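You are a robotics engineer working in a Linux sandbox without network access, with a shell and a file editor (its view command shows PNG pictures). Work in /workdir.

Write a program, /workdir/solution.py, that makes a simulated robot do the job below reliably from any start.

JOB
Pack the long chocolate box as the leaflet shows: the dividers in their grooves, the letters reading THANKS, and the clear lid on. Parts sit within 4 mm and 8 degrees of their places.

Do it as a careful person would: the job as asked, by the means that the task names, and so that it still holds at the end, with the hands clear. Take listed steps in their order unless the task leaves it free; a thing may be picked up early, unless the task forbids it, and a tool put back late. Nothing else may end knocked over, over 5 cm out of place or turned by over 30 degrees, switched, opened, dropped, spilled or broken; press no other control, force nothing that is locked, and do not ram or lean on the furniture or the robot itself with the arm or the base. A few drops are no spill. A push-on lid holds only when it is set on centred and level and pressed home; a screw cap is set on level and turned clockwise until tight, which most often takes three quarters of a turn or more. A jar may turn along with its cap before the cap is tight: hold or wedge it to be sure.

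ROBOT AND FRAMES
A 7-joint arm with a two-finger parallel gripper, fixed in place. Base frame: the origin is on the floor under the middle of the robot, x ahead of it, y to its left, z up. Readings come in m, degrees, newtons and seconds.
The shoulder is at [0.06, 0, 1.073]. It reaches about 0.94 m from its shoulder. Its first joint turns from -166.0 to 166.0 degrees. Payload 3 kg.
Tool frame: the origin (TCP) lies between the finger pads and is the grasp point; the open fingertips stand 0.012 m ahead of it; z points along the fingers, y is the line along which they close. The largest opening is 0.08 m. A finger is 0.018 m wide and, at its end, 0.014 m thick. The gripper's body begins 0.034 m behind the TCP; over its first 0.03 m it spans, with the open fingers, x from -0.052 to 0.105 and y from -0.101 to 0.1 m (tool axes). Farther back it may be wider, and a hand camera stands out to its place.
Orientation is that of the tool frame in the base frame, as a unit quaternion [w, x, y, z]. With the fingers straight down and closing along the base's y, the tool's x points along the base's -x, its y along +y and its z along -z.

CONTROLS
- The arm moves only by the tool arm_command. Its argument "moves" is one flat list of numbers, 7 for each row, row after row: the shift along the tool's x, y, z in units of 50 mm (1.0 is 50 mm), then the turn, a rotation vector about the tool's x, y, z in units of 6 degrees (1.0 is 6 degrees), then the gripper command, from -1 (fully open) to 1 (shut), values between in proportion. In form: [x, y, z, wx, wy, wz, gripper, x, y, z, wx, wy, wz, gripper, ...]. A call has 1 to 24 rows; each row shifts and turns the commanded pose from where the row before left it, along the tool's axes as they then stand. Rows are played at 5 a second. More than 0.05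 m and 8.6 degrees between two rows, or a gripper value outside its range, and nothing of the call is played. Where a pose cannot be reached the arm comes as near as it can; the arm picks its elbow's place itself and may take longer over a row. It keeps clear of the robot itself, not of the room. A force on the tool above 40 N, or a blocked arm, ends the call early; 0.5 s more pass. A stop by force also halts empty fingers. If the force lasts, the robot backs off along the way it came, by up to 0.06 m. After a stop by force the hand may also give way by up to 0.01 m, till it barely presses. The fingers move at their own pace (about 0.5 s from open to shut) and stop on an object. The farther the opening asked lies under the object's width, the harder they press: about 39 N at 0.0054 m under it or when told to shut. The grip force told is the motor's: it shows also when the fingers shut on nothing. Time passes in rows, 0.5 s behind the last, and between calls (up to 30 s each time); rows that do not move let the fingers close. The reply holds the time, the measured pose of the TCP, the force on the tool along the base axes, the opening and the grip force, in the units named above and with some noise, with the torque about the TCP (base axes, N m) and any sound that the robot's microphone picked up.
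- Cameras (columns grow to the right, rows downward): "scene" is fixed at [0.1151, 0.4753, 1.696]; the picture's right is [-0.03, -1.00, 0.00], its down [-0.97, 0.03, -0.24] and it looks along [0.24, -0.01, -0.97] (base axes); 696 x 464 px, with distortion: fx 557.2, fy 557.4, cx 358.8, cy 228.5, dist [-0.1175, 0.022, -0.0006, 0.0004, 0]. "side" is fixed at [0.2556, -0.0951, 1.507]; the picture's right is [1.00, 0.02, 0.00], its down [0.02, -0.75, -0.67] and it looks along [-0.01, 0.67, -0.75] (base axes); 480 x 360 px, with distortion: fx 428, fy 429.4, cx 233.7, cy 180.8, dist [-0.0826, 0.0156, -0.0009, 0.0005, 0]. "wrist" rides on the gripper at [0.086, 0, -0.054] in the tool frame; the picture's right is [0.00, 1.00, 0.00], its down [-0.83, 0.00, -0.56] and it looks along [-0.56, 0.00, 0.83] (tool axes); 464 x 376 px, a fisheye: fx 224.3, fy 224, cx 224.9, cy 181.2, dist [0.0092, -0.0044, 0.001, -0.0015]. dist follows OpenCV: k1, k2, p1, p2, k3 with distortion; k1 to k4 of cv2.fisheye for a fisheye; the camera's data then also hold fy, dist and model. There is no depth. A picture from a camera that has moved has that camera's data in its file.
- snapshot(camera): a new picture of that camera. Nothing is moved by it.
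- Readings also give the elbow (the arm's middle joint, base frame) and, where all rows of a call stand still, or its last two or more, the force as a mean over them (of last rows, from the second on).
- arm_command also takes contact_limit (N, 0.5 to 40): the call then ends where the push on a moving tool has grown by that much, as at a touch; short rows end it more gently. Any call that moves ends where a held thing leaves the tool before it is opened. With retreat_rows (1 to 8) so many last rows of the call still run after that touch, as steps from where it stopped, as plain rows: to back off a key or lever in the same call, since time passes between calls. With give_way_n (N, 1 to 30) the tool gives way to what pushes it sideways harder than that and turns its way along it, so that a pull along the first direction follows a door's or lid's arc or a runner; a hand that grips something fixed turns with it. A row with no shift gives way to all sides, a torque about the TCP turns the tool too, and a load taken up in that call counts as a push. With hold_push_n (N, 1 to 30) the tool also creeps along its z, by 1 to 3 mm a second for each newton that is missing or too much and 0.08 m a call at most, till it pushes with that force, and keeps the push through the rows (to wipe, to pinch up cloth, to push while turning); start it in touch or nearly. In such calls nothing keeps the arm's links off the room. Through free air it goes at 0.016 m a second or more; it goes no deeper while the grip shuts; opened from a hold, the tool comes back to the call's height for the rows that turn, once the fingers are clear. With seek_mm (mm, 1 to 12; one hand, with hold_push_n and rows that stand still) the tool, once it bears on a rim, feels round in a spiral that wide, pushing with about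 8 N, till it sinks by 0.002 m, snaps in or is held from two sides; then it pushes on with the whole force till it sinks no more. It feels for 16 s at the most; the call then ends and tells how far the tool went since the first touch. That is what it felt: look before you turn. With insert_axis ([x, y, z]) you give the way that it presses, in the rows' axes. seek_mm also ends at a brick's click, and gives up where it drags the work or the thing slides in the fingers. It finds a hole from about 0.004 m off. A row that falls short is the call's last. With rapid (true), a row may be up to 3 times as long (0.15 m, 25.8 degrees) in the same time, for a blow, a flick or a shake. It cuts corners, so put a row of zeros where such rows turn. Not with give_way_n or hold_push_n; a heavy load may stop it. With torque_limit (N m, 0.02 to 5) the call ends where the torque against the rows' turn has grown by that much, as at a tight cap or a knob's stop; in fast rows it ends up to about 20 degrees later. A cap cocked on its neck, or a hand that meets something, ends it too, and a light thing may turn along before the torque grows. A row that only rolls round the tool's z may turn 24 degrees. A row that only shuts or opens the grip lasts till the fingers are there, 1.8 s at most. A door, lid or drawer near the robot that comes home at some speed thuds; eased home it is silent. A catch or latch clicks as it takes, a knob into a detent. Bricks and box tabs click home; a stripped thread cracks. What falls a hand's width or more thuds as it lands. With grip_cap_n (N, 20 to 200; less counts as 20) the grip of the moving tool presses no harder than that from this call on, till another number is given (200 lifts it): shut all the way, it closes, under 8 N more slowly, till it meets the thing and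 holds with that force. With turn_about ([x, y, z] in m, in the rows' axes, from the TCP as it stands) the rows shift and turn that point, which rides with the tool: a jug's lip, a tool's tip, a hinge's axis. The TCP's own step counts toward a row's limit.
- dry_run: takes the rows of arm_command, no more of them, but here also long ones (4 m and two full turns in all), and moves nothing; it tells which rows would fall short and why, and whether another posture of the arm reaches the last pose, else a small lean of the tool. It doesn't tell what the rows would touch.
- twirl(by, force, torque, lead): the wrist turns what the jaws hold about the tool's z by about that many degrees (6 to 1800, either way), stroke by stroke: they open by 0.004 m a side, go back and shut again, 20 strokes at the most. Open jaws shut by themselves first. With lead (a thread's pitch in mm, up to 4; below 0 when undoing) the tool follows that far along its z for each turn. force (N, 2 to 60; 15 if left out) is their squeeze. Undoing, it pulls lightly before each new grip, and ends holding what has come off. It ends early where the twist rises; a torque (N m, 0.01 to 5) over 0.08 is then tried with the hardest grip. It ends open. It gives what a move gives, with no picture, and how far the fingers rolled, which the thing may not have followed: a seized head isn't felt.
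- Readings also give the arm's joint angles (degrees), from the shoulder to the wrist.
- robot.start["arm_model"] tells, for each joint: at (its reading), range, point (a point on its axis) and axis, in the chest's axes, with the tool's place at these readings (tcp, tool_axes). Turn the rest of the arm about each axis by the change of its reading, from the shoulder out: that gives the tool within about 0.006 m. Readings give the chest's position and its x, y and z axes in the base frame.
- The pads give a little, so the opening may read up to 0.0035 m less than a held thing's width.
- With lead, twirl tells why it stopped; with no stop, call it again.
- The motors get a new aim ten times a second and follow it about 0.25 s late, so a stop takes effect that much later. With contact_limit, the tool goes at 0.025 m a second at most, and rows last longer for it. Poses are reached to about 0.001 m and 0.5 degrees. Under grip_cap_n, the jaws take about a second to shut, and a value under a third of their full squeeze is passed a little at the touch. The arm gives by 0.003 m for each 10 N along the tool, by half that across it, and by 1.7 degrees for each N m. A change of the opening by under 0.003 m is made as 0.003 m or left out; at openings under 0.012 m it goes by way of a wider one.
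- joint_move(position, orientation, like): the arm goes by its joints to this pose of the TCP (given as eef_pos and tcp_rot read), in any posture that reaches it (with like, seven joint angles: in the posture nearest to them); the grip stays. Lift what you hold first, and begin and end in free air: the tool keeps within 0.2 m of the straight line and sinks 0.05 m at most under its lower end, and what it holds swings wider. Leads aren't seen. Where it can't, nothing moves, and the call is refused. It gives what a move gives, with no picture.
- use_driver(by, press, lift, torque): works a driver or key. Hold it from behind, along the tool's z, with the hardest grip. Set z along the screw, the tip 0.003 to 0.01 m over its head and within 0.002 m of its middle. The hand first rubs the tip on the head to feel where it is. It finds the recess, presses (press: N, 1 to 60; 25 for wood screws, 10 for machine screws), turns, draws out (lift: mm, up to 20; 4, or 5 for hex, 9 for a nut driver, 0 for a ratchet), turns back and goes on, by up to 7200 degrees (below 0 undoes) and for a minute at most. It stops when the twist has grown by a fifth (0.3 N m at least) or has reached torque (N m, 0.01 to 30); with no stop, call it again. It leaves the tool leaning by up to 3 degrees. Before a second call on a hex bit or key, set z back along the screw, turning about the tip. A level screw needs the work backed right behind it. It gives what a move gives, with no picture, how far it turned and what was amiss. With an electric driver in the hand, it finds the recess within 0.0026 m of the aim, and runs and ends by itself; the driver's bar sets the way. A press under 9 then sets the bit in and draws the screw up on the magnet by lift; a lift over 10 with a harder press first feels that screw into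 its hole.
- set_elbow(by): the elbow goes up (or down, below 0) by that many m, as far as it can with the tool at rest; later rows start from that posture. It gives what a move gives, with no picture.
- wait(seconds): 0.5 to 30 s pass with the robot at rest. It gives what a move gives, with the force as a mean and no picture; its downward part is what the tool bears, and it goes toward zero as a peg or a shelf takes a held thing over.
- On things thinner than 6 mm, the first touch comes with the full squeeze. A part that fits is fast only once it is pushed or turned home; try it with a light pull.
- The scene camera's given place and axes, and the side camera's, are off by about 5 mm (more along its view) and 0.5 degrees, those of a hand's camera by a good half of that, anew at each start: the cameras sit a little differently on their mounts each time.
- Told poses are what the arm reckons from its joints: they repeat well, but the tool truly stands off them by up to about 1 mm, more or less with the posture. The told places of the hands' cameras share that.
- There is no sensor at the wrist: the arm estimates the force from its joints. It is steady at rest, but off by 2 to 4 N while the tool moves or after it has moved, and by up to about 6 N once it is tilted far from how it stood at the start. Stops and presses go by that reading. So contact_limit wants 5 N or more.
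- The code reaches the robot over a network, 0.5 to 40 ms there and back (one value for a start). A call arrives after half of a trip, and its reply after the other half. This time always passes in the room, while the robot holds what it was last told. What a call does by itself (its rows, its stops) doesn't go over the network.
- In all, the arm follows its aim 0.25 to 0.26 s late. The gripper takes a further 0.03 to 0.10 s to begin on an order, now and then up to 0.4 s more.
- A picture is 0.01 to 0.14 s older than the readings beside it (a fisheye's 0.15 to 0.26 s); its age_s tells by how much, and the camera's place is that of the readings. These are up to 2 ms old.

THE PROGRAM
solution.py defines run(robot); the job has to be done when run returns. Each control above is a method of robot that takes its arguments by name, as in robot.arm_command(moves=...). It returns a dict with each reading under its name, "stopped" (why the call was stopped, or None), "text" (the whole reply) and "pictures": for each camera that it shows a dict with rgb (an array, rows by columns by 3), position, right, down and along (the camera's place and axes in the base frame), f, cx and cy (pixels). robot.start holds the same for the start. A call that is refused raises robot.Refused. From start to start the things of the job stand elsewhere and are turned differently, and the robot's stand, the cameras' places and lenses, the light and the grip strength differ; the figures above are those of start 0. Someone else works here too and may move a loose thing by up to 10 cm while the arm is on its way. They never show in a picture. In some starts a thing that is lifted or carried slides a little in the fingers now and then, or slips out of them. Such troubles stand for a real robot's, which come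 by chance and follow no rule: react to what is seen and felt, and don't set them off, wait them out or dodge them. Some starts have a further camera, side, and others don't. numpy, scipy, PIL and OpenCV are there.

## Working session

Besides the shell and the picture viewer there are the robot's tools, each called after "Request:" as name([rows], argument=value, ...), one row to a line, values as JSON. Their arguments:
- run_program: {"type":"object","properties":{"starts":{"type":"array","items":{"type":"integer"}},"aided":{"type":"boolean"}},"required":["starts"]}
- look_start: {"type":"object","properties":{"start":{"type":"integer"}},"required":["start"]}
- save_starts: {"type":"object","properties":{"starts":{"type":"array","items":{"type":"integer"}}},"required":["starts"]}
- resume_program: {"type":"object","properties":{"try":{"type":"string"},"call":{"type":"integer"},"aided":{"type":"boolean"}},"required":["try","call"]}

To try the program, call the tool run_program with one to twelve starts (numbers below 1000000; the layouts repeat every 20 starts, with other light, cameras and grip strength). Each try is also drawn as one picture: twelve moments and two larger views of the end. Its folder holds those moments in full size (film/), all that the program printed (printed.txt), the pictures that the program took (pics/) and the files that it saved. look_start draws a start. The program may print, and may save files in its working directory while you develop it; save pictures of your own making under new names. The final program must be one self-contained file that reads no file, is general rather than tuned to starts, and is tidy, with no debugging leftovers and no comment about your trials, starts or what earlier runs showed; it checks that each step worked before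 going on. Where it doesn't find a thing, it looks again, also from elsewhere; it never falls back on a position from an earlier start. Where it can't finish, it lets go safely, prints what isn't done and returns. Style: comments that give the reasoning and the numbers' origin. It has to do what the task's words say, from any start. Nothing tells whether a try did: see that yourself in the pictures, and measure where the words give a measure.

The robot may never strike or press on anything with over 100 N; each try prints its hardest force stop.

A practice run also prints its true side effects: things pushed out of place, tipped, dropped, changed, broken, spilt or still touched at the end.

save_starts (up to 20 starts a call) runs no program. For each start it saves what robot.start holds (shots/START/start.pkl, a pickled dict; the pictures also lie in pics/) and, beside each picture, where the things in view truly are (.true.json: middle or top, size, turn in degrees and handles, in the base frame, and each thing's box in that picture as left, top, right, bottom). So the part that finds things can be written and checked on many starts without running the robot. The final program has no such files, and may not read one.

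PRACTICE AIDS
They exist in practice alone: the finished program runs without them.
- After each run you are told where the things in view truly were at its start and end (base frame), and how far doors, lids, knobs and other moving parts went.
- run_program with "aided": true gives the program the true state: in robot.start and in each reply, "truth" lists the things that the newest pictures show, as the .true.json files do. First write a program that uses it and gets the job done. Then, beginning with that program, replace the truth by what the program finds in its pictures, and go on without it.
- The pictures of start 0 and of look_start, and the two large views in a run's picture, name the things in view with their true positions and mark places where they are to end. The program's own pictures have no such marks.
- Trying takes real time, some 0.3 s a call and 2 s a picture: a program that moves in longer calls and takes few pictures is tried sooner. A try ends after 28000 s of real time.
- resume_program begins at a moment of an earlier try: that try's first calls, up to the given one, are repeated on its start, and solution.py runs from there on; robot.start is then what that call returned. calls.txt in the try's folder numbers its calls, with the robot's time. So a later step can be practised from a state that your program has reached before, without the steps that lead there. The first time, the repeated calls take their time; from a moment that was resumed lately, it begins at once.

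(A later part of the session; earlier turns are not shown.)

```bash
cd /workdir && cat src/e_letters.py src/e_loose.py src/f_arm.py
```

```text
# ------------------------------------------------------------------------ measuring a letter

ROUNDING = 1.5          # of a letter's edges
PIPING = 12.4           # the height of the strokes over its middle
COMPASS = np.array([(np.cos(a), np.sin(a)) for a in np.radians(np.arange(0, 360, 11.25))])


class Silhouette:
    """A letter's outline in one view: how far it reaches in each direction of the COMPASS, on a
    plane through its rough place that faces the camera."""

    def __init__(self, view, letter, near, blocks):
        eye = view.camera[:3, 3]
        self.view, self.depth = view, np.linalg.norm(near - eye)
        ahead = (near - eye) / self.depth
        right = np.cross(view.camera[:3, 1], ahead)
        right /= np.linalg.norm(right)
        self.frame = pose(eye, np.column_stack([right, np.cross(ahead, right), ahead]))
        line = np.arange(-50, 50.1, 0.5)
        plane = np.stack(np.meshgrid(line, line), -1)
        points = apply(self.frame, np.dstack([plane, np.full(plane.shape[:2], self.depth)]))
        seen = view.sees(points, blocks)
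        mask = (sample(letter_colour(view, letter, 14), view.project(points)) > 0.5) & seen
        mask = ndimage.binary_fill_holes(ndimage.binary_opening(mask, np.ones((3, 3))))
        labels, _ = ndimage.label(ndimage.binary_opening(mask, np.ones((7, 7))))
        sizes = np.bincount(labels.ravel(), np.exp(-(plane ** 2).sum(-1) / 30 ** 2).ravel(), 2)
        patch = labels == sizes[1:].argmax() + 1
        patch = ndimage.binary_dilation(patch, iterations=3, mask=mask)
        self.found = 450 < patch.sum() * 0.25 < 2200        # mm^2; a face has 750 to 900
        if self.found:
            reaches = plane[patch] @ COMPASS.T
            self.reach = reaches.max(0) + 0.15
            # Where something covers the letter, the patch's border is not the letter's.
            self.sure = ndimage.binary_erosion(seen, iterations=3)[patch][reaches.argmax(0)]
            self.middle = apply(self.frame, (*2 * self.reach @ COMPASS / len(COMPASS), self.depth))

    def at_height(self, z):
        eye = self.frame[:3, 3]
        return eye + (self.middle - eye) * (z - eye[2]) / (self.middle[2] - eye[2])

    def misses(self, where):
        corners = apply(inv(self.frame) @ where, SIGNS * (LETTER - ROUNDING))
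        reach = ((corners[:, :2] @ COMPASS.T + ROUNDING) * self.depth / corners[:, 2:]).max(0)
        return (reach - self.reach) * self.sure


def foot_of(where):
    """The height of a letter's lowest point."""
    return apply(where, SIGNS * (LETTER - ROUNDING))[:, 2].min() - ROUNDING


def fit_silhouettes(silhouettes, guess):
    """The pose near a guess whose outlines suit best, after the cost of its misses."""
    def misses(x):
        where = shift(*x[:3]) @ guess @ turn(*x[3:])
        # It can't be sunk into the table, and lies more likely flat than aslant.
        rest = [2 * min(foot_of(where), 0), *(0.01 * x[3:5])]
        return np.concatenate([s.misses(where) for s in silhouettes] + [rest])
    best = least_squares(misses, np.zeros(6), loss='cauchy', f_scale=0.6, max_nfev=25)
    return best.cost, shift(*best.x[:3]) @ guess @ turn(*best.x[3:])


def facing(where, view):
    """The cosine between a frame's z axis and the way to the camera."""
    towards = view.camera[:3, 3] - apply(where, (0, 0, LETTER[2]))
    return towards @ where[:3, 2] / np.linalg.norm(towards)


def legibility(letter, where, view):
    """How well the top face, at this pose, correlates with the letter's strokes."""
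    face = np.stack(np.meshgrid(*[np.arange(-12, 12.1, 0.75)] * 2), -1)
    points = apply(where, np.dstack([face, np.full(face.shape[:2], PIPING)]))
    seen = view.sees(points)
    if facing(where, view) < 0.25 or seen.mean() < 0.6:
        return 0.0
    ink = ramp(-stroke_distance(letter, face), -2.2, -0.6)[seen]
    light = sample(view.channel('light'), view.project(points))[seen]
    # A bare face has next to no contrast; the added 4 grey levels keep its noise from correlating.
    return -np.mean((ink - ink.mean()) * (light - light.mean())) / (ink.std() * np.hypot(light.std(), 4))


def read_letter(letter, shapes, views):
    """Of the poses that have the outline of one of the shapes, the one that the strokes show, and
    whether they show at all. If not, they are taken to be on the face that was seen least."""
    options = [shape @ turn(x=flip) @ turn(z=spin) for shape in shapes for flip in (0, 180) for spin in (0, 90, 180, 270)]
    scores = [max(legibility(letter, option, view) for view in views) for option in options]
    if max(scores) > 0.45:
        return options[int(np.argmax(scores))], True
    return min(options[:8], key=lambda option: max(facing(option, view) for view in views)), False


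def stroke_edges(letter):
    edges = []
    for a, b in segments_of(letter):
        across = np.array([a[1] - b[1], b[0] - a[0]]) / np.linalg.norm(b - a)
        for share in np.linspace(0, 1, int(np.linalg.norm(b - a) / 1.5) + 2)[1:-1]:
            for s in (1, -1):
                point = a + share * (b - a) + s * 1.15 * across
                if stroke_distance(letter, point + s * across) > 1.9:
                    edges.append(((*point - 0.01 * (b - a), PIPING), (*point + 0.01 * (b - a), PIPING), 1,
                                  (*s * across, 0), 'light'))
    return edges


def letter_model(letter, strokes=True):
    edges = body_edges(LETTER, 0.3 * ROUNDING, (10, 10, 8), letter) + (stroke_edges(letter) if strokes else [])
    return Model(edges, [Block(2 - LETTER, LETTER - 2)])


def squared(where):
    """Tilts of a few degrees are errors of the fit: a part either rests on a face or is propped up."""
    up = np.abs(where[2, :3]).argmax()
    axis = where[:3, up] * np.sign(where[2, up])
    if axis[2] < np.cos(np.radians(6)):
        return where
    return pose(where[:3, 3], turn(*np.degrees(np.cross(axis, (0, 0, 1))))[:3, :3] @ where[:3, :3])


def grounded(where, foot):
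    """A part that seems a little over or under the ground, or the setting board, rests on it."""
    return next((raised(where, ground - foot) for ground in (0, BOARD) if abs(foot - ground) < 3), where)


def letter_pose(letter, silhouettes, near, blocks):
    """A letter's pose from its outlines, whether its strokes were seen, and how well it all fits."""
    views = [silhouette.view for silhouette in silhouettes]
    rough = min((fit_silhouettes(silhouettes, flat(*near[:2], spin, near[2])) for spin in (0, 22, 45, 67)),
                key=lambda result: result[0])[1]
    # It is nearly a cube, so any of its axes may be the short one.
    shapes = sorted((fit_silhouettes(silhouettes, rough @ axis) for axis in (turn(), turn(x=90), turn(y=90))),
                    key=lambda result: result[0])
    where, read = read_letter(letter, [shape for _, shape in shapes], views)
    where, share = fit(letter_model(letter, read), views, where, (2, 2, 2, 8, 8, 3), blocks, 6)
    where = squared(where)
    return grounded(where, foot_of(where)), read, share

# ------------------------------------------------------------------ finding a fallen divider

CARD_CORNERS = CARD * np.array([(1, 0, 1), (-1, 0, 1), (-1, 0, -1), (1, 0, -1)])
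# The ranges of a fallen divider's turns about its length and then its normal: it stands, lies,
# leans with a long or a short edge down, or stands on a corner.
STANCES = (((0, 0), (0, 0)), ((90, 0), (90, 0)), ((-90, 0), (90, 0)), ((-90, 90), (90, 90)), ((0, -45), (0, 45)))
CARD_FACE = CARD * np.mgrid[-1:1:9j, 0:1, -1:1:7j].reshape(3, -1).T


def outline_map(view, blur):
    """A divider mirrors what is around it, so it may be lighter or darker than its ground. Hence
    three layers: two for the thinned edges, with their angles doubled so that both sides are alike,
    and one for whether a pixel's colour could be the gold's at all."""
    logs = np.log(view.rgb + 20)
    down, right = np.gradient(cv2.GaussianBlur(logs, (0, 0), 0.8) - cv2.GaussianBlur(logs, (0, 0), 4), axis=(0, 1))
    edges = np.dstack([(down ** 2 - right ** 2).sum(-1), -2 * (down * right).sum(-1)])
    strength = np.linalg.norm(edges, axis=-1) + 1e-6
    thin = (strength / cv2.dilate(strength, np.ones((5, 5)))) ** 0.5
    edges *= (thin / np.sqrt(strength * (strength + 0.04 ** 2)))[..., None]
    gold = ramp(-view.hue[..., 1] - np.maximum(view.hue[..., 0], 0), 0, 0.25)
    return cv2.GaussianBlur(np.dstack([edges, gold]).astype(np.float32), (0, 0), blur)


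def card_scores(cards, views, maps):
    """How well the near faces of dividers at these poses suit the pictures: edges all round, and
    gold within."""
    middles, normals = cards[:, :3, 3], cards[:, :3, 1]
    points = middles[:, None] + CARD_CORNERS @ cards[:, :3, :3].transpose(0, 2, 1)
    along, sides, gold, weights = np.linspace(0.08, 0.92, 6)[:, None], 0, 0, 0.5
    for view, image in zip(views, maps):
        towards = np.sign(((view.camera[:3, 3] - middles) * normals).sum(1, keepdims=True))
        corners = view.project(points + (CARD[1] * towards * normals)[:, None])
        ways = np.roll(corners, -1, 1) - corners
        rim = (corners[:, :, None] + along * ways[:, :, None]).reshape(len(cards), -1, 2)
        found = sample(image, rim).reshape(-1, 4, len(along), 3).mean(2)
        angles = 2 * np.arctan2(ways[..., 1], ways[..., 0])
        # Seen edge on, its outline would suit any line.
        area = np.abs(np.linalg.det(ways[:, :2]))
        weight = ramp(area / np.linalg.norm(ways, axis=-1).max(1), 4, 12)
        weights += weight
        sides += weight[:, None] * (found[..., 0] * np.cos(angles) + found[..., 1] * np.sin(angles))
        gold += weight * sample(image, 0.6 * rim[:, 1::3] + 0.4 * corners.mean(1, keepdims=True))[..., 2].mean(1)
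    return (sides.mean(1) + sides.min(1)) / 2 / weights * np.sqrt(gold / weights)


def poses(positions, rotations):
    matrices = np.tile(np.eye(4), (len(positions), 1, 1))
    matrices[:, :3, 3], matrices[:, :3, :3] = positions, rotations.as_matrix()
    return matrices


class Relief:
    """The height of the known things around a spot, mm by mm."""

    def __init__(self, blocks, near):
        self.origin = near[:2] - 150
        grid = np.mgrid[0:300, 0:300, 0:1].reshape(3, 300, 300).transpose(1, 2, 0) + (*self.origin, 0)
        self.heights = np.zeros((300, 300))
        for block in blocks:        # a card may touch a wall without being on top of it
            middle = block.frame[2, 3]
            self.heights = np.maximum(self.heights, (block.gap(grid + (0, 0, middle)) < -0.5) * (middle + block.half[2]))

    def clearances(self, cards):
        """How high the points of each divider's face are over what lies under them."""
        points = cards[:, None, :3, 3] + CARD_FACE @ cards[:, :3, :3].transpose(0, 2, 1)
        cells = np.clip(points[..., :2] - self.origin + 0.5, 0, 299).astype(int)
        return points[..., 2] - np.abs(cards[:, 2, 1:2]) * CARD[1] - self.heights[cells[..., 0], cells[..., 1]]


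def find_card(views, near, blocks, others):
    """The likeliest pose of a divider within 80 mm of a spot, apart from the others, and its score.
    Many ways to stand, lie or lean on the blocks are tried by chance, and the best are improved."""
    relief, random, count, seeds = Relief(blocks, near), np.random.default_rng(0), 30000, []

    def scores_of(cards):
        scores = card_scores(cards, views, maps)
        for other in others:
            scores[centred(14, 4.5, -9, 9, other).gap(cards[:, :3, 3]) < 0] = 0
        return scores

    maps = [outline_map(view, 2.5) for view in views]
    for stance in 3 * STANCES:
        angles = random.uniform((0, *stance[0]), (180, *stance[1]), (count, 3))
        cards = poses(np.zeros((count, 3)), Rotation.from_euler('ZXY', angles, degrees=True))
        cards[:, :2, 3] = near[:2] + random.uniform(-80, 80, (count, 2))
        cards[:, 2, 3] = random.choice((0, 0, 0, BOARD), count) - relief.clearances(cards).min(1)
        seeds.append(cards[np.argsort(-scores_of(cards))[:16]])
    cards = np.concatenate(seeds)
    # One that stands or lies stays so. The others are freer to suit chance edges, so they count less.
    aslant = np.repeat([first != last for first, last in 3 * STANCES], 16)
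    freedom = np.where(aslant[:, None, None], 1, (1, 1, 0.15, 0, 0, 1))
    for blur, spread, rounds in ((2.5, 1.4, 4), (1.5, 0.7, 5), (0.8, 0.35, 5), (0.8, 0.15, 4)):
        maps = [outline_map(view, blur) for view in views]
        for _ in range(rounds):
            changes = (freedom * np.vstack([np.zeros(6), random.normal(size=(80, 6)) * spread])).reshape(-1, 6)
            starts = cards.repeat(81, 0)
            trials = poses(starts[:, :3, 3] + changes[:, :3],
                           Rotation.from_rotvec(changes[:, 3:] / 12) * Rotation.from_matrix(starts[:, :3, :3]))
            scores = scores_of(trials).reshape(-1, 81)
            cards = trials[81 * np.arange(len(cards)) + scores.argmax(1)]
    scores = scores.max(1) * ((relief.clearances(cards) < -2.5).mean(1) < 0.1)
    best = np.argmax(scores * (1 - 0.15 * aslant))
    return grounded(cards[best], relief.clearances(cards[best, None]).min()), scores[best]

# ------------------------------------------------------------------------------------------ arm

class Trouble(Exception):
    """A step did not go as planned; the message says how."""


class Slipped(Trouble):
    """The held part has left the fingers."""


def polar(tool):
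    """A tool pose as (radius, azimuth, height, spin, pitch, roll). The spin is the heading of the
    tool's x less the azimuth. The last joint can't go round: it leaves out spins of 25 to 80."""
    heading, pitch, roll = Rotation.from_matrix((tool @ DOWN)[:3, :3]).as_euler('ZYX', degrees=True)
    towards = azimuth(tool[:3, 3])
    return np.array([np.linalg.norm((tool[:3, 3] - SHOULDER)[:2]), towards, tool[2, 3],
                     (heading - towards - 52) % 360 + 52, -pitch, roll])


def from_polar(radius, towards, height, spin, pitch, roll):
    return (flat(*SHOULDER[:2], towards) @ flat(radius, 0, spin, height) @ DOWN @ turn(y=pitch) @ turn(x=roll))


def wrist_of(tool):
    """The wrist's centre: 207 mm behind the TCP and 88 mm off the tool's axis, on the robot's side."""
    behind = apply(tool, (0, 0, -207))
    inward = SHOULDER - behind
    inward -= tool[:3, 2] * (inward @ tool[:3, 2])
    return behind + 88 * inward / np.linalg.norm(inward)


def in_reach(tool):
    """A quick test, with the links of the arm's model: 327 and 393 mm. Folded, they put the wrist
    205 mm from the shoulder; the hand tips outward by 33 degrees past the forearm at the most."""
    radius, towards, _, spin, _, _ = polar(tool)
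    wrist = wrist_of(tool) - SHOULDER
    span = np.linalg.norm(wrist)
    if not (205 < span < 712 and 85 < spin < 380):
        return False
    forearm = 12 + np.degrees(np.arccos((393 ** 2 + span ** 2 - 327 ** 2) / (2 * 393 * span)) - np.arcsin(wrist[2] / span))
    dip = np.degrees(np.arccos(tool[:3, 2] @ flat(0, 0, towards)[:3, 0]))
    # The hand has to stay 100 mm from the middle of the robot's base.
    return dip > forearm - 28 and (
        radius > 300 or np.linalg.norm(apply(tool, HAND)[:, :2] - SHOULDER[:2], axis=1).min() > 100)


# What stands out behind the fingers: the body, the camera on its bracket, and the flange.
HAND = np.vstack([Block((-34, -101, -110), (34, 101, -34)).surface(12),
                  Block((-52, -45, -90), (105, 45, -34)).surface(12),
                  Block((-50, -50, -260), (50, 50, -110)).surface(35)])
# The wrist and the end of the forearm, around the wrist's centre: x points away from the robot.
FOREARM = Block((-200, -130, -60), (60, 130, 60)).surface(30)


@lru_cache(None)
def finger_points(opening):
    return np.vstack([block.surface(6) for block in hand_blocks(opening)[1:]])


class Surroundings:
    """What the hand has to keep clear of: low things, the tall leaflet, and the parts being worked
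    on, which only the fingers may come near."""

    def __init__(self, low=(), tall=(), worked=()):
        self.low, self.tall, self.worked = low, tall, worked

    def clear(self, tool, opening, held=None):
        body, fingers = apply(tool, HAND), apply(tool, finger_points(opening))
        points = np.vstack([body, fingers] + ([held.moved(tool).surface(10)] if held else []))
        wrist = wrist_of(tool)
        forearm = apply(flat(*wrist[:2], azimuth(wrist), wrist[2]), FOREARM)
        # The leaflet is given more room than the rest, since it is only measured from afar.
        tests = ((self.low, points[points[:, 2] < 50], 2), (self.worked, body[body[:, 2] < 50], 2),
                 (self.tall, np.vstack([points, forearm]), 7))
        return fingers[:, 2].min() > 1 and body[:, 2].min() > 6 and all(
            block.gap(near).min(initial=99) > room for blocks, near, room in tests for block in blocks)


GRIP_FORCE = 20         # N, the gentlest grip there is: the parts are card, chocolate and thin plastic
EMPTY = 0.7             # the opening of shut fingers reads 0.2, and 1.5 on a divider
CARRY_HEIGHT = 72       # of the TCP; what it holds then passes 12 mm over the tallest loose part


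class Arm:
    """Moves the tool to poses. It ends some 0.5 mm off the commanded one; about half of such a miss
    lasts and half is chance, so the next move takes out half of it."""

    def __init__(self, robot):
        self.robot, self.opening = robot, 80
        self.read(robot.start)
        self.origin = self.tool         # where the next move is reckoned from

    def read(self, reply):
        w, x, y, z = reply['tcp_rot']
        self.tool = pose(np.multiply(reply['eef_pos'], 1000) - (0, 0, TABLE_HEIGHT),
                         Rotation.from_quat([x, y, z, w]).as_matrix())
        self.width, self.force = 1000 * reply['grip_width'], np.array(reply['force'])

    def row(self, change):
        six = six_of(change)
        return [*six[:3] / 50, *six[3:] / 6, 1 - self.opening / 40]

    def play(self, rows, **limits):
        """Play rows; returns why the arm stopped short, or None."""
        for first in range(0, len(rows), 24):
            try:
                reply = self.robot.arm_command(moves=[float(x) for row in rows[first:first + 24] for x in row],
                                               grip_cap_n=GRIP_FORCE, **limits)
            except self.robot.Refused as refusal:
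                raise Trouble(f'the arm refused: {refusal}') from refusal
            self.read(reply)
            if reply['stopped']:
                self.origin = self.tool
                return reply['stopped']
        return None

    def move(self, *goals, stride=45, touch=None):
        """Go straight from goal to goal, by `stride` mm a row. With `touch` (N) the move ends at a
        contact, and then returns False."""
        rows, here = [], self.origin
        for goal in goals:
            start, six = here, six_of(inv(here) @ goal)
            count = int(max(np.linalg.norm(six[:3]) / stride, np.linalg.norm(six[3:]) / min(8, stride))) + 1
            for i in range(count):
                there = start @ step(six * (i + 1) / count)
                rows.append(self.row(inv(here) @ there))
                here = there
        stopped = self.play(rows + [self.row(np.eye(4))], **({'contact_limit': touch} if touch else {}))
        if 'left the tool' in (stopped or '') or self.opening == 0 and self.width < EMPTY:
            raise Slipped('the part slipped out of the fingers')
        if stopped and not (touch and 'as much as was asked' in stopped):
            raise Trouble(f'the arm stopped: {stopped}')
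        if not stopped and distance(self.tool, here) > 8:
            self.origin = self.tool
            raise Trouble('the arm fell short')
        if not stopped:
            self.origin = here @ step(six_of(inv(here) @ self.tool) / 2)
        return not stopped

    def set_opening(self, opening):
        self.opening = opening
        self.play([self.row(np.eye(4))] * 2)

    def accepts(self, goals):
        """Whether the arm itself finds the whole way in reach."""
        rows = [self.row(inv(a) @ b) for a, b in zip([self.tool, *goals], goals)]
        try:
            return not self.robot.dry_run(moves=[float(x) for row in rows for x in row]).get('would fall short')
        except self.robot.Refused:
            return False

    def routes(self, goal, around, held=None):
        """Free ways to a pose, the lowest first. They swing round the shoulder, so that the last
        joint never has to pass its stop, and draw in towards the robot where the leaflet is near.
        The hand makes its large turns 340 mm or more from the shoulder, clear of the robot's body."""
        start, end = polar(self.tool), polar(goal)
        end[1] = start[1] + wrap(end[1] - start[1])
        turning = np.abs(end - start)[3:].max() > 30
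        for height, inward in ((CARRY_HEIGHT, 0), (CARRY_HEIGHT, 50), (100, 0), (100, 100), (140, 50),
                               (140, 150), (220, 100), (330, 0)):
            corners = [start, start.copy(), start.copy(), end.copy(), end.copy(), end]
            for corner in corners[1:-1]:
                corner[2] = max(corner[2], height)
            for corner in corners[2:-2]:
                corner[0] = max(corner[0] - inward, 340 if inward or turning else 0)
            way = []
            for a, b in zip(corners, corners[1:]):
                units = np.abs(b - a) * (1 / 60, a[0] / 57.3 / 60, 1 / 120, 1 / 21, 1 / 15, 1 / 15)
                count = int(np.ceil(np.linalg.norm(units) - 0.02))
                way += [from_polar(*(a + (b - a) * (i + 1) / count)) for i in range(count)]
            if all(around.clear(tool, self.opening, held) for tool in way):
                yield way or [goal]

    def way_to(self, goal, around, held=None):
        return next((way for way in self.routes(goal, around, held)
                     if self.accepts(way[::-1][::len(way) // 24 + 1][::-1])), None)
```

```bash
cd /workdir && cat src/g_job.py
```

```text
# ------------------------------------------------------------------------------------ workplace

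STEADY = (1.5, 1.5, 0.7, 0.3, 0.3, 0.6)     # how far a standing part seems to move from view to view


def groove(box, index):
    """Where a divider belongs: its length lies across the box."""
    return box @ flat((index - 2) * PITCH, 0, 90, FLOOR + CARD[2])


def slot(rack, index):
    return rack @ shift(0, (index - 2) * 36, 10 + CARD[2])


def cell(box, letter):
    return box @ shift((WORD.index(letter) - 2.5) * PITCH, 0, FLOOR + LETTER[2])


def lid_seat(box):
    """The lid goes over the walls and stands on the base."""
    return box @ shift(z=FLOOR + LID[2])


def half_size(name):
    return dict(divider=CARD, lid=LID, rack=PLATE).get(name, LETTER)


def both_ways(where):
    return [where, where @ turn(z=180)]


def nearest_way(where, like):
    """Of the two ways round of a symmetric part, the one that is turned most like a given pose."""
    return max(both_ways(where), key=lambda way: way[:3, 0] @ like[:3, 0])


def hover(tool):
    return raised(tool, max(CARRY_HEIGHT + 3 - tool[2, 3], 20))


class NoWay(Trouble):
    """None of the poses asked for can be got to."""


class Missing(Trouble):
    """A part is not where it was last seen."""

    def __init__(self, name):
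        super().__init__(f'the {name} is not to be seen')
        self.name = name


class Parts(dict):
    """The poses of the things on the table, by name."""

    def __missing__(self, name):
        raise Missing(name)


class Workplace:
    """What is known of the things on the table, and the ways to find out more."""

    def __init__(self, robot):
        self.robot, self.arm, self.mount, self.parts = robot, Arm(robot), MOUNT, Parts()
        self.grooves, self.cells, self.slots = set(), set(), set(range(5))      # those that are filled
        self.held = self.grip = None        # the name of the held part, and its pose in the tool frame
        self.chart = self.bare = None
        self.alarms = []                    # each letter that was not found close up, and where
        # The fixed camera is aimed at the middle of the work.
        scene = robot.start['pictures']['scene']
        eye = np.multiply(scene['position'], 1000) - (0, 0, TABLE_HEIGHT)
        self.centre = (eye - np.multiply(scene['along'], eye[2] / scene['along'][2]))[:2]

    def blocks(self, *names):
        blocks = []
        for name in names:
            where = self.parts.get(name)
            if where is None:
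                continue
            if name == 'leaflet':
                blocks += LEAFLET.at(where)
            elif name == 'box':
                blocks += BOX.at(where) + [Block(-CARD, CARD, groove(where, i)) for i in self.grooves]
                blocks += [Block(-LETTER, LETTER, cell(where, letter)) for letter in self.cells]
            elif name == 'rack':
                blocks += RACK.at(where) + [Block(-CARD, CARD, slot(where, i)) for i in self.slots]
            elif name not in WORD:
                blocks.append(Block(-half_size(name), half_size(name), where))
            else:                   # a loose letter, however it may be turned or propped up
                blocks.append(centred(19, 19, 0, max(35, where[2, 3] + 18), flat(*where[:2, 3], 0)))
        return blocks

    def others(self, *names):
        return self.blocks(*(name for name in self.parts if name not in names))

    def around(self, *worked):
        return Surroundings(self.others('leaflet', *worked), self.blocks('leaflet'), self.blocks(*worked))

    def held_block(self):
        return self.held and Block(-half_size(self.held), half_size(self.held), self.grip)

    def feasible(self, tool, opening, *worked):
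        """Whether the hand can come down to this pose from above."""
        if not (in_reach(tool) and in_reach(hover(tool))):
            return False
        around = self.around(*worked)
        return around.clear(tool, opening) and around.clear(hover(tool), opening)

    def free(self, tool):
        return in_reach(tool) and self.around().clear(tool, self.arm.opening, self.held_block())

    def go(self, tools):
        """Go to the first of these poses that there is a free way to."""
        for tool in filter(self.free, tools):
            way = self.arm.way_to(tool, self.around(), self.held_block())
            if way:
                self.arm.move(*way)
                return
        raise NoWay('there is no free way')

    def look(self):
        picture = self.robot.snapshot(camera='wrist')['pictures']['wrist']
        view = View(picture, self.arm.width, self.mount, 1)
        view.balance(table_gain(view, view.tool[:2, 3]))
        if self.held and self.held != 'lid':
            view.hand.append(self.held_block().moved(view.tool).grown(1))
        return view

    def look_from(self, tools):
        self.go(tools)
        return self.look()

    def look_over(self, tool, aside=0):
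        """Look at a place with the hand turned as it is to work there. Where there is room, the
        hand stands back, so that the camera looks steeply down and a held part hides nothing."""
        frame = levelled(hover(tool))
        return self.look_from(frame @ shift(-back, side, up) @ inv(frame) @ hover(tool) for side in (aside, 0)
                              for back, up in ((50, 0), (25, 0), (25, 25), (0, 0), (-25, 25)))

    def viewpoints(self, point, reach, pitches, spins):
        """Poses from which the camera has a point in the middle of its picture, that far away."""
        return [flat(*point[:2], azimuth(point) + spin, point[2]) @ DOWN @ turn(y=pitch)
                @ shift(*-MOUNT[:3, 3] - reach * MOUNT[:3, 2]) for pitch in pitches for spin in spins]

    def survey(self, wide=False):
        """Find everything from high up, where the hand passes over the 265 mm of the leaflet."""
        self.arm.move(raised(self.arm.tool, max(CARRY_HEIGHT - self.arm.tool[2, 3], 0)))
        if 'leaflet' not in self.parts:
            self.arm.move(raised(self.arm.tool, max(310 - self.arm.tool[2, 3], 0)))
        towards = azimuth(self.centre)
        radius = np.clip(np.linalg.norm(self.centre - SHOULDER[:2]) - 30, 380, 600)
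        spots = [(170, 0), (0, 0), (-170, 0)] + wide * [(-330, 60), (-110, 120), (110, 120), (330, 60)]
        views = [self.look_from(from_polar(radius - back - more, towards + swing, 310, 180 - swing, 15, 0)
                                for more in (0, 60)) for aside, back in spots for swing in [np.degrees(aside / radius)]]
        self.chart = Chart(views, self.centre)
        if self.mount is MOUNT:
            self.find('leaflet', self.chart)
            self.find('box', self.chart)
            self.calibrate()
            self.chart = Chart(views, self.centre)
        for name in ('leaflet', 'box', 'rack', 'lid', *WORD):
            if name != self.held and name not in self.cells:
                self.find(name, self.chart)
        self.bare = bare_table(self.chart)

    def find(self, name, chart):
        """Look a part up on a chart; returns whether it is there."""
        taken = np.zeros(chart.xy.shape[:2], bool)
        for other, x, y in (('box', 122, 38), ('rack', 38, 98)):
            if name not in (other, 'box') and other in self.parts:
                taken |= chart.covered(self.parts[other], x, y)
        if name in WORD:
            return self.find_letter(name, chart, taken)
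        if name == 'leaflet':
            where = find_leaflet(chart)
            chart.hide([] if where is None else LEAFLET.at(where)[:1])
        else:
            where = dict(box=find_box, rack=find_rack, lid=find_lid)[name](chart, taken)
            if where is not None:
                # The slots and cells keep their numbers; at first, the word is to read from the
                # side that the leaflet is read from.
                like = self.parts.get(name, self.parts.get('leaflet', flat(0, 0, azimuth(self.centre) - 90)))
                where = nearest_way(where, like)
        if where is not None:
            self.parts[name] = where
        return where is not None

    def find_letter(self, letter, chart, taken):
        """On the table or, after a fall, on the box or the rack. A place that has been a false alarm
        is only tried again when there is no better one."""
        def alarms(place):
            return sum(name == letter and distance(place, other) < 25 for name, other in self.alarms)

        on_table = ndimage.distance_transform_edt(~bare_table(chart)) * chart.CELL < 80
        places = [flat(*spot, 0, 15) for spot in letter_patches(chart, letter, on_table & ~taken)]
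        for view in chart.views:
            view.be_picky(letter)
        places += [flat(*spot, 0, 27) for spot in letter_patches(chart, letter, taken)]
        if places:
            self.parts[letter] = min(places, key=alarms)
        return any(not alarms(place) for place in places)

    def aloft(self, where):
        """Whether a letter lies on the box or the rack."""
        return min(block.gap((*where[:2, 3], 3)) for block in self.blocks('box', 'rack')) < 8

    def search(self, name):
        """Look for a part around where it was, and failing that on the whole table."""
        if name in self.parts and self.mount is not MOUNT:
            point = self.parts[name][:3, 3]
            with suppress(NoWay):
                views = [self.look_from(self.viewpoints(point, 270, (15, 0, 35), spins))
                         for spins in ((210, 180, 250, 290), (150, 180, 110))]
                chart = Chart(views, point[:2])
                chart.hide(self.blocks('leaflet')[:1])
                if self.find(name, chart):
                    return
        self.survey(wide=True)

    def calibrate(self):
        """Find the camera's true place on the hand: seen with the hand turned and tipped in
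        different ways, the box has to stay where it is."""
        views, box = list(self.chart.views), self.parts['box']
        for reach, pitches, spins in ((230, (25, 12, 0), (180, 200, 160)), (190, (0, 25), (110, 130, 150)),
                                      (190, (0, 25), (200, 180, 220)), (190, (25, 0), (290, 260, 230))):
            with suppress(NoWay):
                views.append(self.look_from(self.viewpoints(box[:3, 3], reach, pitches, spins)))
        fits = [fit(BOX, [view], box, (4, 4, 3, 0.5, 0.5, 1), self.blocks('leaflet'), 12) for view in views]
        good = [(view, where) for view, (where, share) in zip(views, fits) if share > 0.55]
        if len(good) < 5:
            raise Missing('box')
        self.mount, self.parts['box'] = fit_mount(BOX, *zip(*good), flat(*box[:2, 3], heading_of(box)))
        for view in views:
            view.mount = self.mount

    def refit(self, name, view):
        """Measure the box, the rack or the lid again; it has to be about where it was."""
        last, others = self.parts[name], self.others(name, 'lid')
        if name == 'lid':
            where, share = fit_lid(view, flat(*last[:2, 3], heading_of(last), LID[2]), (2, 3, 0.7, 0.3, 0.3, 2), others)
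        else:                   # what it holds hides some of its edges, and goes along with it
            model = copy.copy(BOX if name == 'box' else RACK)
            model.blocks = [block.moved(inv(last)) for block in self.blocks(name)]
            where, share = fit(model, [view], flat(*last[:2, 3], heading_of(last)), STEADY, others, 10)
        if share < 0.58:
            raise Missing(name)
        self.parts[name] = levelled(where)
        return self.parts[name]

    def close_views(self, near):
        """Pictures of a spot from some 140 mm, from one side and the other."""
        # The camera's places; the second lot serves where the leaflet leaves little room.
        lots = ([(35, 55), (35, -55), (100, 50), (100, -50), (15, 0)],
                [(60, 110), (60, -110), (150, 0), (130, 100), (130, -100)])
        spins = np.clip(polar(self.arm.tool)[3], 130, 330), 180, 230, 130, 280, 350
        for spots, pitch, spin in product(lots, (0, 15, 30, -15), spins):
            frame, lean = flat(*near[:2], azimuth(near) + spin, 90), DOWN @ turn(y=pitch)
            tools = list(filter(self.free, (frame @ shift(x - apply(lean, MOUNT[:3, 3])[0], y) @ lean for x, y in spots)))
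            for tool in tools if len(tools) > 1 else ():
                with suppress(NoWay):
                    yield self.look_from([tool])

    def measure_letter(self, letter):
        """A loose letter's full pose, from two views or more, and whether its strokes were seen.
        On the box or the rack it is partly hidden, so more views and fewer edges are asked for."""
        near, aloft, silhouettes = self.parts[letter][:3, 3], self.aloft(self.parts[letter]), []
        blocks = self.blocks('box', 'rack', 'leaflet')
        for count, view in enumerate(islice(self.close_views(near), 7)):
            if aloft:
                view.be_picky(letter)
            silhouette = Silhouette(view, letter, near, blocks)
            if silhouette.found:
                silhouettes.append(silhouette)
                near = silhouette.at_height(27 if aloft else 15)
                if len(silhouettes) > 1 + aloft:
                    where, read, share = letter_pose(letter, silhouettes, near, blocks)
                    if share > 0.55 - 0.1 * aloft and (read or count > 3):
                        self.parts[letter] = where
                        return where, read
            elif count > 1 and not silhouettes:
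                break
        self.alarms.append((letter, self.parts[letter]))
        raise Missing(letter)

    def measure_divider(self, origin):
        """The pose of the one that fell. It is looked for where it was lost, and then around there,
        first towards where it came from."""
        last = self.parts['divider'][:3, 3]
        known = [groove(self.parts['box'], i) for i in self.grooves] + [slot(self.parts['rack'], i) for i in self.slots]
        ring = sorted(last + np.pad(115 * COMPASS[::4], ((0, 0), (0, 1))), key=lambda spot: distance(pose(spot), origin))
        for near in (last, *ring):
            for _ in range(2):
                views = list(islice(self.close_views(near), 4))
                card, score = find_card(views, near, self.others('divider', 'leaflet'), known) if views else (None, 0)
                if score > 0.26 and np.linalg.norm((card[:3, 3] - near)[:2]) < 35:      # chance scores up to 0.25
                    self.parts['divider'] = card
                    return card
                if score < 0.22:
                    break
                near = card[:3, 3]      # it shows best from right over it
        raise Trouble('the fallen divider is not to be seen')
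```

```bash
cd /workdir && sed -n 1,330p src/h_pack.py
```

```text
# ------------------------------------------------------------------------------------------ job

TOUCH = 9               # N; less than 8 is mistaken for a contact when the arm changes direction
PRESS = 2.5             # mm; the arm gives by that much for some 6 N


def wiggle(first, last, swings):
    """Steps from one to another, each put off the straight way by a swing (x, y)."""
    return np.linspace(first, last, len(swings)) + np.pad(swings, ((0, 0), (0, 4)))


# The parts have less play than the arm and the camera together can be off by. So each is tipped,
# one corner goes in first with room to spare, and nudges its wall while the part is levelled: that
# leaves all the play to the other side. Where that doesn't help, the part is wiggled as it passes
# the rim, 14 mm over the floor; the lagging arm makes about two thirds of each swing.
# Given are the first corner and the steps of its way, as shifts from its place and turns about itself.
WAYS_IN = dict(
    # 0.5 mm of play to each wall, and 1 mm to each side of a groove. The nudge goes on while the
    # second end passes the rim, faster than the arm's jitter, so that the touch is never lost.
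    divider=((-CARD[0], 0, -CARD[2]),
             [(1.5, 0, 18, 0, -12, 0),
              *wiggle((1.5, 0, 15.5, 0, -12, 0), (1.5, 0, 11.5, 0, -12, 0), [(0, y) for y in (2, -2, 2, -2, 1)]),
              (1.5, 0, 10, 0, -12, 0), (-0.8, 0, 10, 0, -10, 0), (-4.3, 0, 10, 0, -2.5, 0), (-4.3, 0, 8, 0, -1, 0),
              (-4, 0, 1, 0, 0, 0)]),
    # 1.75 mm to each divider, whose top is 26 mm up, and 1.5 mm to each wall.
    letter=((-LETTER[0], 0, -LETTER[2]),
            [(1.5, 0, 30, 0, -10, 0), (1.5, 0, 23, 0, -10, 0), (-1.2, 0, 22.5, 0, -9, 0), (-1.2, 0, 21.5, 0, 0, 0),
             *wiggle((0, 0, 15.5, 0, 0, 0), (0, 0, 12, 0, 0, 0), [(-1, 1.6), (-1, -1.6), (1, -1.6), (1, 1.6)] * 2),
             (0, 0, 10, 0, 0, 0), (0, 0, 1, 0, 0, 0)]),
    # About 1 mm all round the walls; it is levelled first across the box and then along it.
    lid=(-LID, [(-1.8, -1.8, 18, 6, -3, 0), (-1.8, -1.8, 11, 6, -3, 0), (1.5, 1.5, 10.8, 6, -3, 0),
                (1.5, 1.5, 10.5, 0, -3, 0), (1.5, 0.8, 10, 0, 0, 0), (0.5, 0.3, 6, 0, 0, 0), (0.5, 0.3, 0, 0, 0, 0)]))
ENDS = (0, 180)         # which end goes in first: that away from the camera, or that towards it


def way_in(kind, place, grip, end):
    """The tool's poses on the way into a place."""
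    corner, steps = WAYS_IN[kind]
    tool = place @ inv(grip)
    pivot = nearest_way(place, tool) @ turn(z=end) @ shift(*corner)
    return [pivot @ step(numbers) @ inv(pivot) @ tool for numbers in steps]


def from_above(top, depth, pitch=0):
    """The tool's pose in a part's frame, closing along its y, with the fingertips reaching `depth`
    below its top."""
    tips = 12 * np.cos(np.radians(pitch)) + 9 * abs(np.sin(np.radians(pitch)))
    return shift(z=top - depth + tips) @ DOWN @ turn(y=pitch)


# The hand is tipped where it has to reach far or keep clear of something.
CARD_HOLDS = [from_above(CARD[2], 15, pitch) for pitch in (0, 10, -10, 20, -15)]
FLIPS = (turn(), turn(x=180), turn(y=180), turn(z=180))     # a divider looks the same after each


def letter_moves(where):
    """Ways to shift a letter: how unwelcome each is, the hold, and the hand's pitch on letting go.
    One that lies on its side or face is tipped over its edge. Else it is only carried off; in a
    tight spot by its corners, by its very top, or with the hand aslant."""
    faces = (turn(), turn(x=180), turn(x=90), turn(x=-90), turn(y=90), turn(y=-90))
    resting = max(faces, key=lambda face: (where @ face)[2, 2])
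    top, propped = np.abs(resting[:3, 2]) @ LETTER, tilt_of(where @ resting)
    for spin in range(0, 360, 90) if propped < 20 else ():
        frame = resting @ turn(z=spin)
        side = frame[2, 0]          # 1 where the strokes face the camera
        if side > 0.9 or tilt_of(where) > 135:
            yield from ((0, frame @ from_above(top, 18, pitch), last) for pitch, last in ((-18, 45), (-10, 48)))
        elif side < -0.9:
            yield from ((1, frame @ from_above(top, 18, pitch), last) for pitch, last in ((45, -18), (38, -20)))
    level, top = inv(where) @ levelled(where @ resting), np.abs(where[2, :3]) @ LETTER
    for spin, depth, pitch, roll in product(range(0, 360, 15), (top + 1, 12, 7), (0, 10, -10, 17, -17, -23, 30, 40), (0, 15, -15)):
        hold = level @ turn(z=spin) @ from_above(top, depth, pitch) @ turn(x=roll)
        twist = np.degrees(np.arccos(min(np.abs(hold[:3, 1]).max(), 1)))        # between the pads and its faces
        if depth > 7 or twist < 20:
            yield 2 + abs(pitch) + abs(roll) + 2.5 * twist + (top + 1 - depth) + 100 * (depth == 7), hold, pitch


def span(name, hold):
    """A part's width between the pads."""
    return 2 * np.abs(hold[:3, 1]) @ half_size(name)


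def effort(pick, put):
    """Less is better: little turning of the wrist, well away from its stops."""
    a, b = polar(pick)[3], polar(put)[3]
    return abs(a - b) + abs(a - 230) / 2 + abs(b - 230) / 2


def in_place(where, place):
    """Whether a part sits within the 4 mm and 8 degrees that the job allows."""
    miss = six_of(inv(place) @ where)
    return np.linalg.norm(miss[:3]) < 4 and np.linalg.norm(miss[3:]) < 8


class Packer(Workplace):
    """The steps of the job. Each may be begun again after a trouble, with or without its part in hand."""

    def __init__(self, robot):
        super().__init__(robot)
        self.hold = None            # how the last part was taken
        self.origin = None          # and where from
        self.jolted = False         # whether it has since been pushed against something
        self.rack_home = None       # once the rack has been drawn away: the hold, and where it stood
        self.covered = False        # whether the lid has been put on
        self.doubts = set()         # the parts that were put in, but did not show in their places

    # -- taking and putting

    def can_put(self, kind, place, grip, opening, *gone, ends=ENDS):
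        ways = (way_in(kind, place, grip, end) for end in ends)
        return any(all(self.feasible(way[i], opening, 'box', *gone) for i in (0, 2, -1)) for way in ways)

    def plan_hold(self, kind, name, part, holds, openings, places):
        """Of the holds (tool poses in the part's frame) and their mirror images, the first with
        which the part can be both taken and put into one of the places; or None."""
        for hold in holds:
            plans = [(effort(part @ way, place @ way), way) for way in (hold, turn(z=180) @ hold)
                     if self.feasible(part @ way, openings[0], name)
                     for place in places if self.can_put(kind, place, inv(way), openings[1], name)]
            if plans:
                return min(plans, key=lambda plan: plan[0])[1]
        return None

    def pick(self, name, part, hold, stride=5):
        """Come down over a part and take it."""
        tool = part @ hold
        self.arm.move(hover(tool), raised(tool, 24))
        if not self.arm.move(tool, stride=stride, touch=TOUCH) and distance(self.arm.tool, tool) > 2:
            self.lift()
            raise Trouble(f'the fingers met something on the way to the {name}')
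        self.take(name, part, hold)

    def take(self, name, part, hold):
        """Shut the fingers; they have to stop on the part's width, less the 3.5 mm that the pads may
        give. A part that is taken by its corners may turn till its faces meet the pads."""
        arm, opening = self.arm, self.arm.opening
        least = 2 * half_size(name)[np.abs(hold[:3, 1]) > 0.45].min()
        arm.set_opening(0)
        if not max(least - 3.5, EMPTY) < arm.width < span(name, hold) + 1.5:
            self.release(opening)
            raise Trouble(f'the fingers did not get the {name}')
        # The pads bring the part to their middle and square to themselves.
        planned, measured = inv(hold), inv(arm.tool) @ part
        self.held, self.grip = name, shift(*(measured - planned)[:3, 3] * (1, 0, 1)) @ planned
        self.hold, self.origin, self.jolted = hold, part, False
        self.parts.pop(name, None)

    def lift(self):
        self.arm.move(hover(self.arm.tool), stride=15)

    def release(self, opening):
        self.arm.set_opening(opening)
        self.held = None
        self.lift()

    def lower(self, wheres):
        """Carry the held part to the first of these poses that there is a way to, the last bit
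        gently and only till it touches; returns that pose."""
        for where in wheres:
            tool = where @ inv(self.grip)
            with suppress(NoWay):
                self.go([hover(tool)])
                self.arm.move(raised(tool, 14))
                self.arm.move(tool, stride=3, touch=TOUCH)
                return where
        raise NoWay(f'there is no free way to set the {self.held} down')

    def set_down(self, wheres, opening):
        self.parts[self.held] = self.lower(wheres)
        self.release(opening)

    def check_grip(self, view, x=1.2, z=2.5):
        """Measure the held part again, given how far it may have slid along the pads in x and z.
        Unless it is jolted, it only slides down. Returns whether it showed clearly."""
        view, guess = copy.copy(view), view.tool @ self.grip
        sigma = (x, 0.5, z, 0.2, 0.7, 0.4)
        view.hand = [] if self.held == 'divider' else view.hand[:len(hand_blocks(0))]
        if self.held == 'lid':
            where, share = fit_lid(view, guess, sigma)
        elif self.held == 'divider':    # its one corner can't tell a turn from a slide
            where, share = fit_held_card(view, guess, np.multiply(sigma, (0.5, 1, 1, 1, 0, 1)))
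        else:                           # from one guess alone, a stroke may be taken for its neighbour
            sigma = np.multiply(sigma, (1, 1, 1, 1, 4, 1) if self.jolted else (0.25, 1, 1, 1, 0.5, 1))
            where, share = max((fit(letter_model(self.held), [view], raised(guess, -slide), sigma) for slide in (0, 4, 8)),
                               key=lambda result: result[1])
        if share < (0.8 if self.held == 'divider' else 0.55):
            return False
        self.grip = inv(view.tool) @ where
        return True

    def insert(self, kind, place_in, either_way, opening, ends=ENDS):
        """Put the held part into its place, which `place_in` gives for a pose of the box, and let go."""
        arm, place = self.arm, place_in(self.parts['box'])
        ways = [way for way in both_ways(place)[:1 + either_way] if self.can_put(kind, way, self.grip, opening)]
        if not ways:
            raise Trouble(f'the place for the {self.held} is out of reach')
        place = min(ways, key=lambda way: effort(arm.tool, way @ inv(self.grip)))
        for aside in (0, 25, -25):      # another background may show the held part better
            view = self.look_over(place @ inv(self.grip), aside)
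            place = nearest_way(place_in(self.refit('box', view)), place)
            if self.check_grip(view):
                break
        end = next((end for end in ends if self.can_put(kind, place, self.grip, opening, ends=[end])
                    and arm.accepts(way_in(kind, place, self.grip, end))), None)
        if end is None:
            raise Trouble(f'the arm cannot tip the {self.held} into its place')
        over = way_in(kind, place, self.grip, end)[0]
        arm.move(raised(over, max(CARRY_HEIGHT - over[2, 3], 10)), raised(over, 10))
        arm.move(raised(over, 2))
        # From here the box is seen as the part was, so that the errors of the camera's mount cancel.
        place = nearest_way(place_in(self.refit('box', self.look())), place)
        way = way_in(kind, place, self.grip, end)
        if kind == 'letter':        # the fingertips have to stay over the rim
            tips = apply(way[-1], finger_points(opening))[:, 2].min() - self.parts['box'][2, 3]
            way[-1] = raised(way[-1], max(RIM + 1 - tips, 0))
        if not arm.move(*way, stride=2, touch=TOUCH) and distance(arm.tool, way[-1]) > 2.5:
            self.jolted = True
            self.lift()
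            raise Trouble(f'the {self.held} did not go in')
        self.release(opening)
        # The box has gone along with the nudge.
        self.parts['box'] = levelled(shift(*(way[-1] @ self.grip - place)[:2, 3]) @ self.parts['box'])

    def shows(self, model, place_in, least):
        """Whether the part that was just let go shows in its place, from one side or the other."""
        tool = self.arm.tool
        for aside in (35, -35):
            view = self.look_over(raised(tool, -20), aside)
            box = self.refit('box', view)
            where, share = fit(model, [view], place_in(box), (1.2, 1.2, 1.2, 2, 2, 1.5), BOX.at(box), 5)
            if share > least and in_place(where, place_in(box)):
                return True
        return False

    def needs_redoing(self, label, shown):
        """A part that doesn't show in its place is put in anew, but only once: the doubt may be the camera's."""
        redo = not shown and label not in self.doubts
        (self.doubts.discard if shown else self.doubts.add)(label)
        return redo

    def take_out(self, name, place):
        """Take the last part out again, as it was let go. The step then has to begin anew."""
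        origin, self.parts[name] = self.origin, place
        hold = min((shift(z=2) @ way @ self.hold for way in both_ways(np.eye(4))),
                   key=lambda hold: effort(self.arm.tool, place @ hold))
        self.go([hover(place @ hold)])
        self.pick(name, place, hold)
        self.origin = origin
        self.lift()
        raise Trouble(f'the {name} did not show in its place')

    # -- sliding

    def plan_slide(self, name, half, holds, opening, serves):
        """For the rack or the lid: a hold, and the shortest free way over the table to a pose that serves."""
        self.survey()
        start = self.parts[name]
        room = self.bare | self.chart.covered(start, half[0] + 15, half[1] + 15)
        others, shell = self.others(name), Block(-half, half).surface(10)
        holds = [hold for hold in holds if self.feasible(start @ hold, opening, name)]
        steps = [0, 15, -15, 30, -30, 45, -45, 60, -60, 80, -80, 110, -110, 150, -150]
        changes = [(x, y, angle) for x in steps for y in steps for angle in (0, 12, -12, 24, -24)]
        for change in sorted(changes, key=lambda change: np.hypot(*change[:2]) + abs(change[2]))[1:] if holds else ():
            way = [start @ flat(*np.multiply(change, share)) for share in (0.25, 0.5, 0.75, 1)]
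            # It has to serve even if the part stays a little behind.
            if (all(block.gap(apply(at, shell)).min() > 4 for at in way for block in others)
                    and serves(start @ flat(*np.multiply(change, 0.8))) and serves(way[-1])
                    and all(room[self.chart.covered(at, *half[:2])].mean() > 0.95 for at in way)):
                for hold in holds:
                    if all(self.feasible(at @ hold, opening, name) for at in way):
                        return hold, way
        raise Trouble(f'there is no room to slide the {name}')

    def slide_rack(self, hold, goal):
        """Take the rack by its plate and draw it over the table."""
        self.arm.set_opening(74)
        rack = self.refit('rack', self.look_over(self.parts['rack'] @ hold))
        self.pick('rack', rack, hold)
        try:
            self.arm.move(raised(flat(*goal[:2, 3], heading_of(goal), rack[2, 3]) @ hold, 0.5), stride=4, touch=TOUCH)
        finally:
            self.parts['rack'] = levelled(self.arm.tool @ self.grip)
            self.release(74)

    def slide_lid(self):
        """Draw the lid out from under the leaflet, with the fingertips on its top."""
        presses = [turn(z=spin) @ from_above(LID[2], PRESS, pitch) for pitch in (0, -8) for spin in (90, -90)]
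        press, way = self.plan_slide('lid', LID, presses, 50, lambda lid: self.plan_lid(lid) is not None)
        self.arm.set_opening(50)
        lid = self.refit('lid', self.look_over(self.parts['lid'] @ press))
        self.arm.move(hover(lid @ press), raised(lid @ press, 10))
        self.arm.move(*(flat(*at[:2, 3], heading_of(at), lid[2, 3]) @ press for at in (lid, *way)), stride=4)
        self.parts['lid'] = way[-1]
        self.lift()

    # -- dividers

    def plan_divider(self, rack, source, index):
        places = both_ways(groove(self.parts['box'], index))
        return self.plan_hold('divider', 'rack', slot(rack, source), CARD_HOLDS, (14, 14), places)

    def fetch_divider(self, index):
        """Take the nearest divider; if it is too far off or under the leaflet, draw the rack nearer."""
        source = min(self.slots, key=lambda i: polar(slot(self.parts['rack'], i))[0])
        if self.plan_divider(self.parts['rack'], source, index) is None:
            holds = [flat(0, y, spin) @ from_above(2 * PLATE[2], 7) for y in (0, 45, -45, 75, -75) for spin in (90, -90)]
            hold, way = self.plan_slide('rack', PLATE, holds, 74, lambda rack: all(
                self.plan_divider(rack, i, index) is not None for i in self.slots))
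            self.rack_home = self.rack_home or (hold, self.parts['rack'])
            self.slide_rack(hold, way[-1])
        hold = self.plan_divider(self.parts['rack'], source, index)
        if hold is None:
            raise Trouble('no divider is in reach')
        self.arm.set_opening(14)
        rack = self.refit('rack', self.look_over(slot(self.parts['rack'], source) @ hold))
        self.pick('divider', slot(rack, source), hold)
        self.slots.remove(source)
        self.lift()

    def regrip_divider(self, index):
        """Let the divider drop onto its long edge on the table, between loosened fingers, and take
        it anew. That tells how deep it sits between them, and a picture tells the rest."""
        arm, places = self.arm, both_ways(groove(self.parts['box'], index))
        hold = max(CARD_HOLDS, key=lambda hold: any(self.can_put('divider', place, inv(hold), 14) for place in places))
        self.grip = max((self.grip @ flip for flip in FLIPS), key=lambda grip: np.trace((grip @ hold)[:3, :3]))
        card = arm.tool @ self.grip
        heading = heading_of(card @ turn(z=90)) - 90 - azimuth(card[:3, 3])
        # From a corner it falls onto the long edge, as long as that rises by less than 56 degrees.
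        for slope, spot, angle in product((0, 20, -20, 40, -40), self.free_spots('divider', card[:2, 3]), (0, 40, -40, 80, -80)):
```

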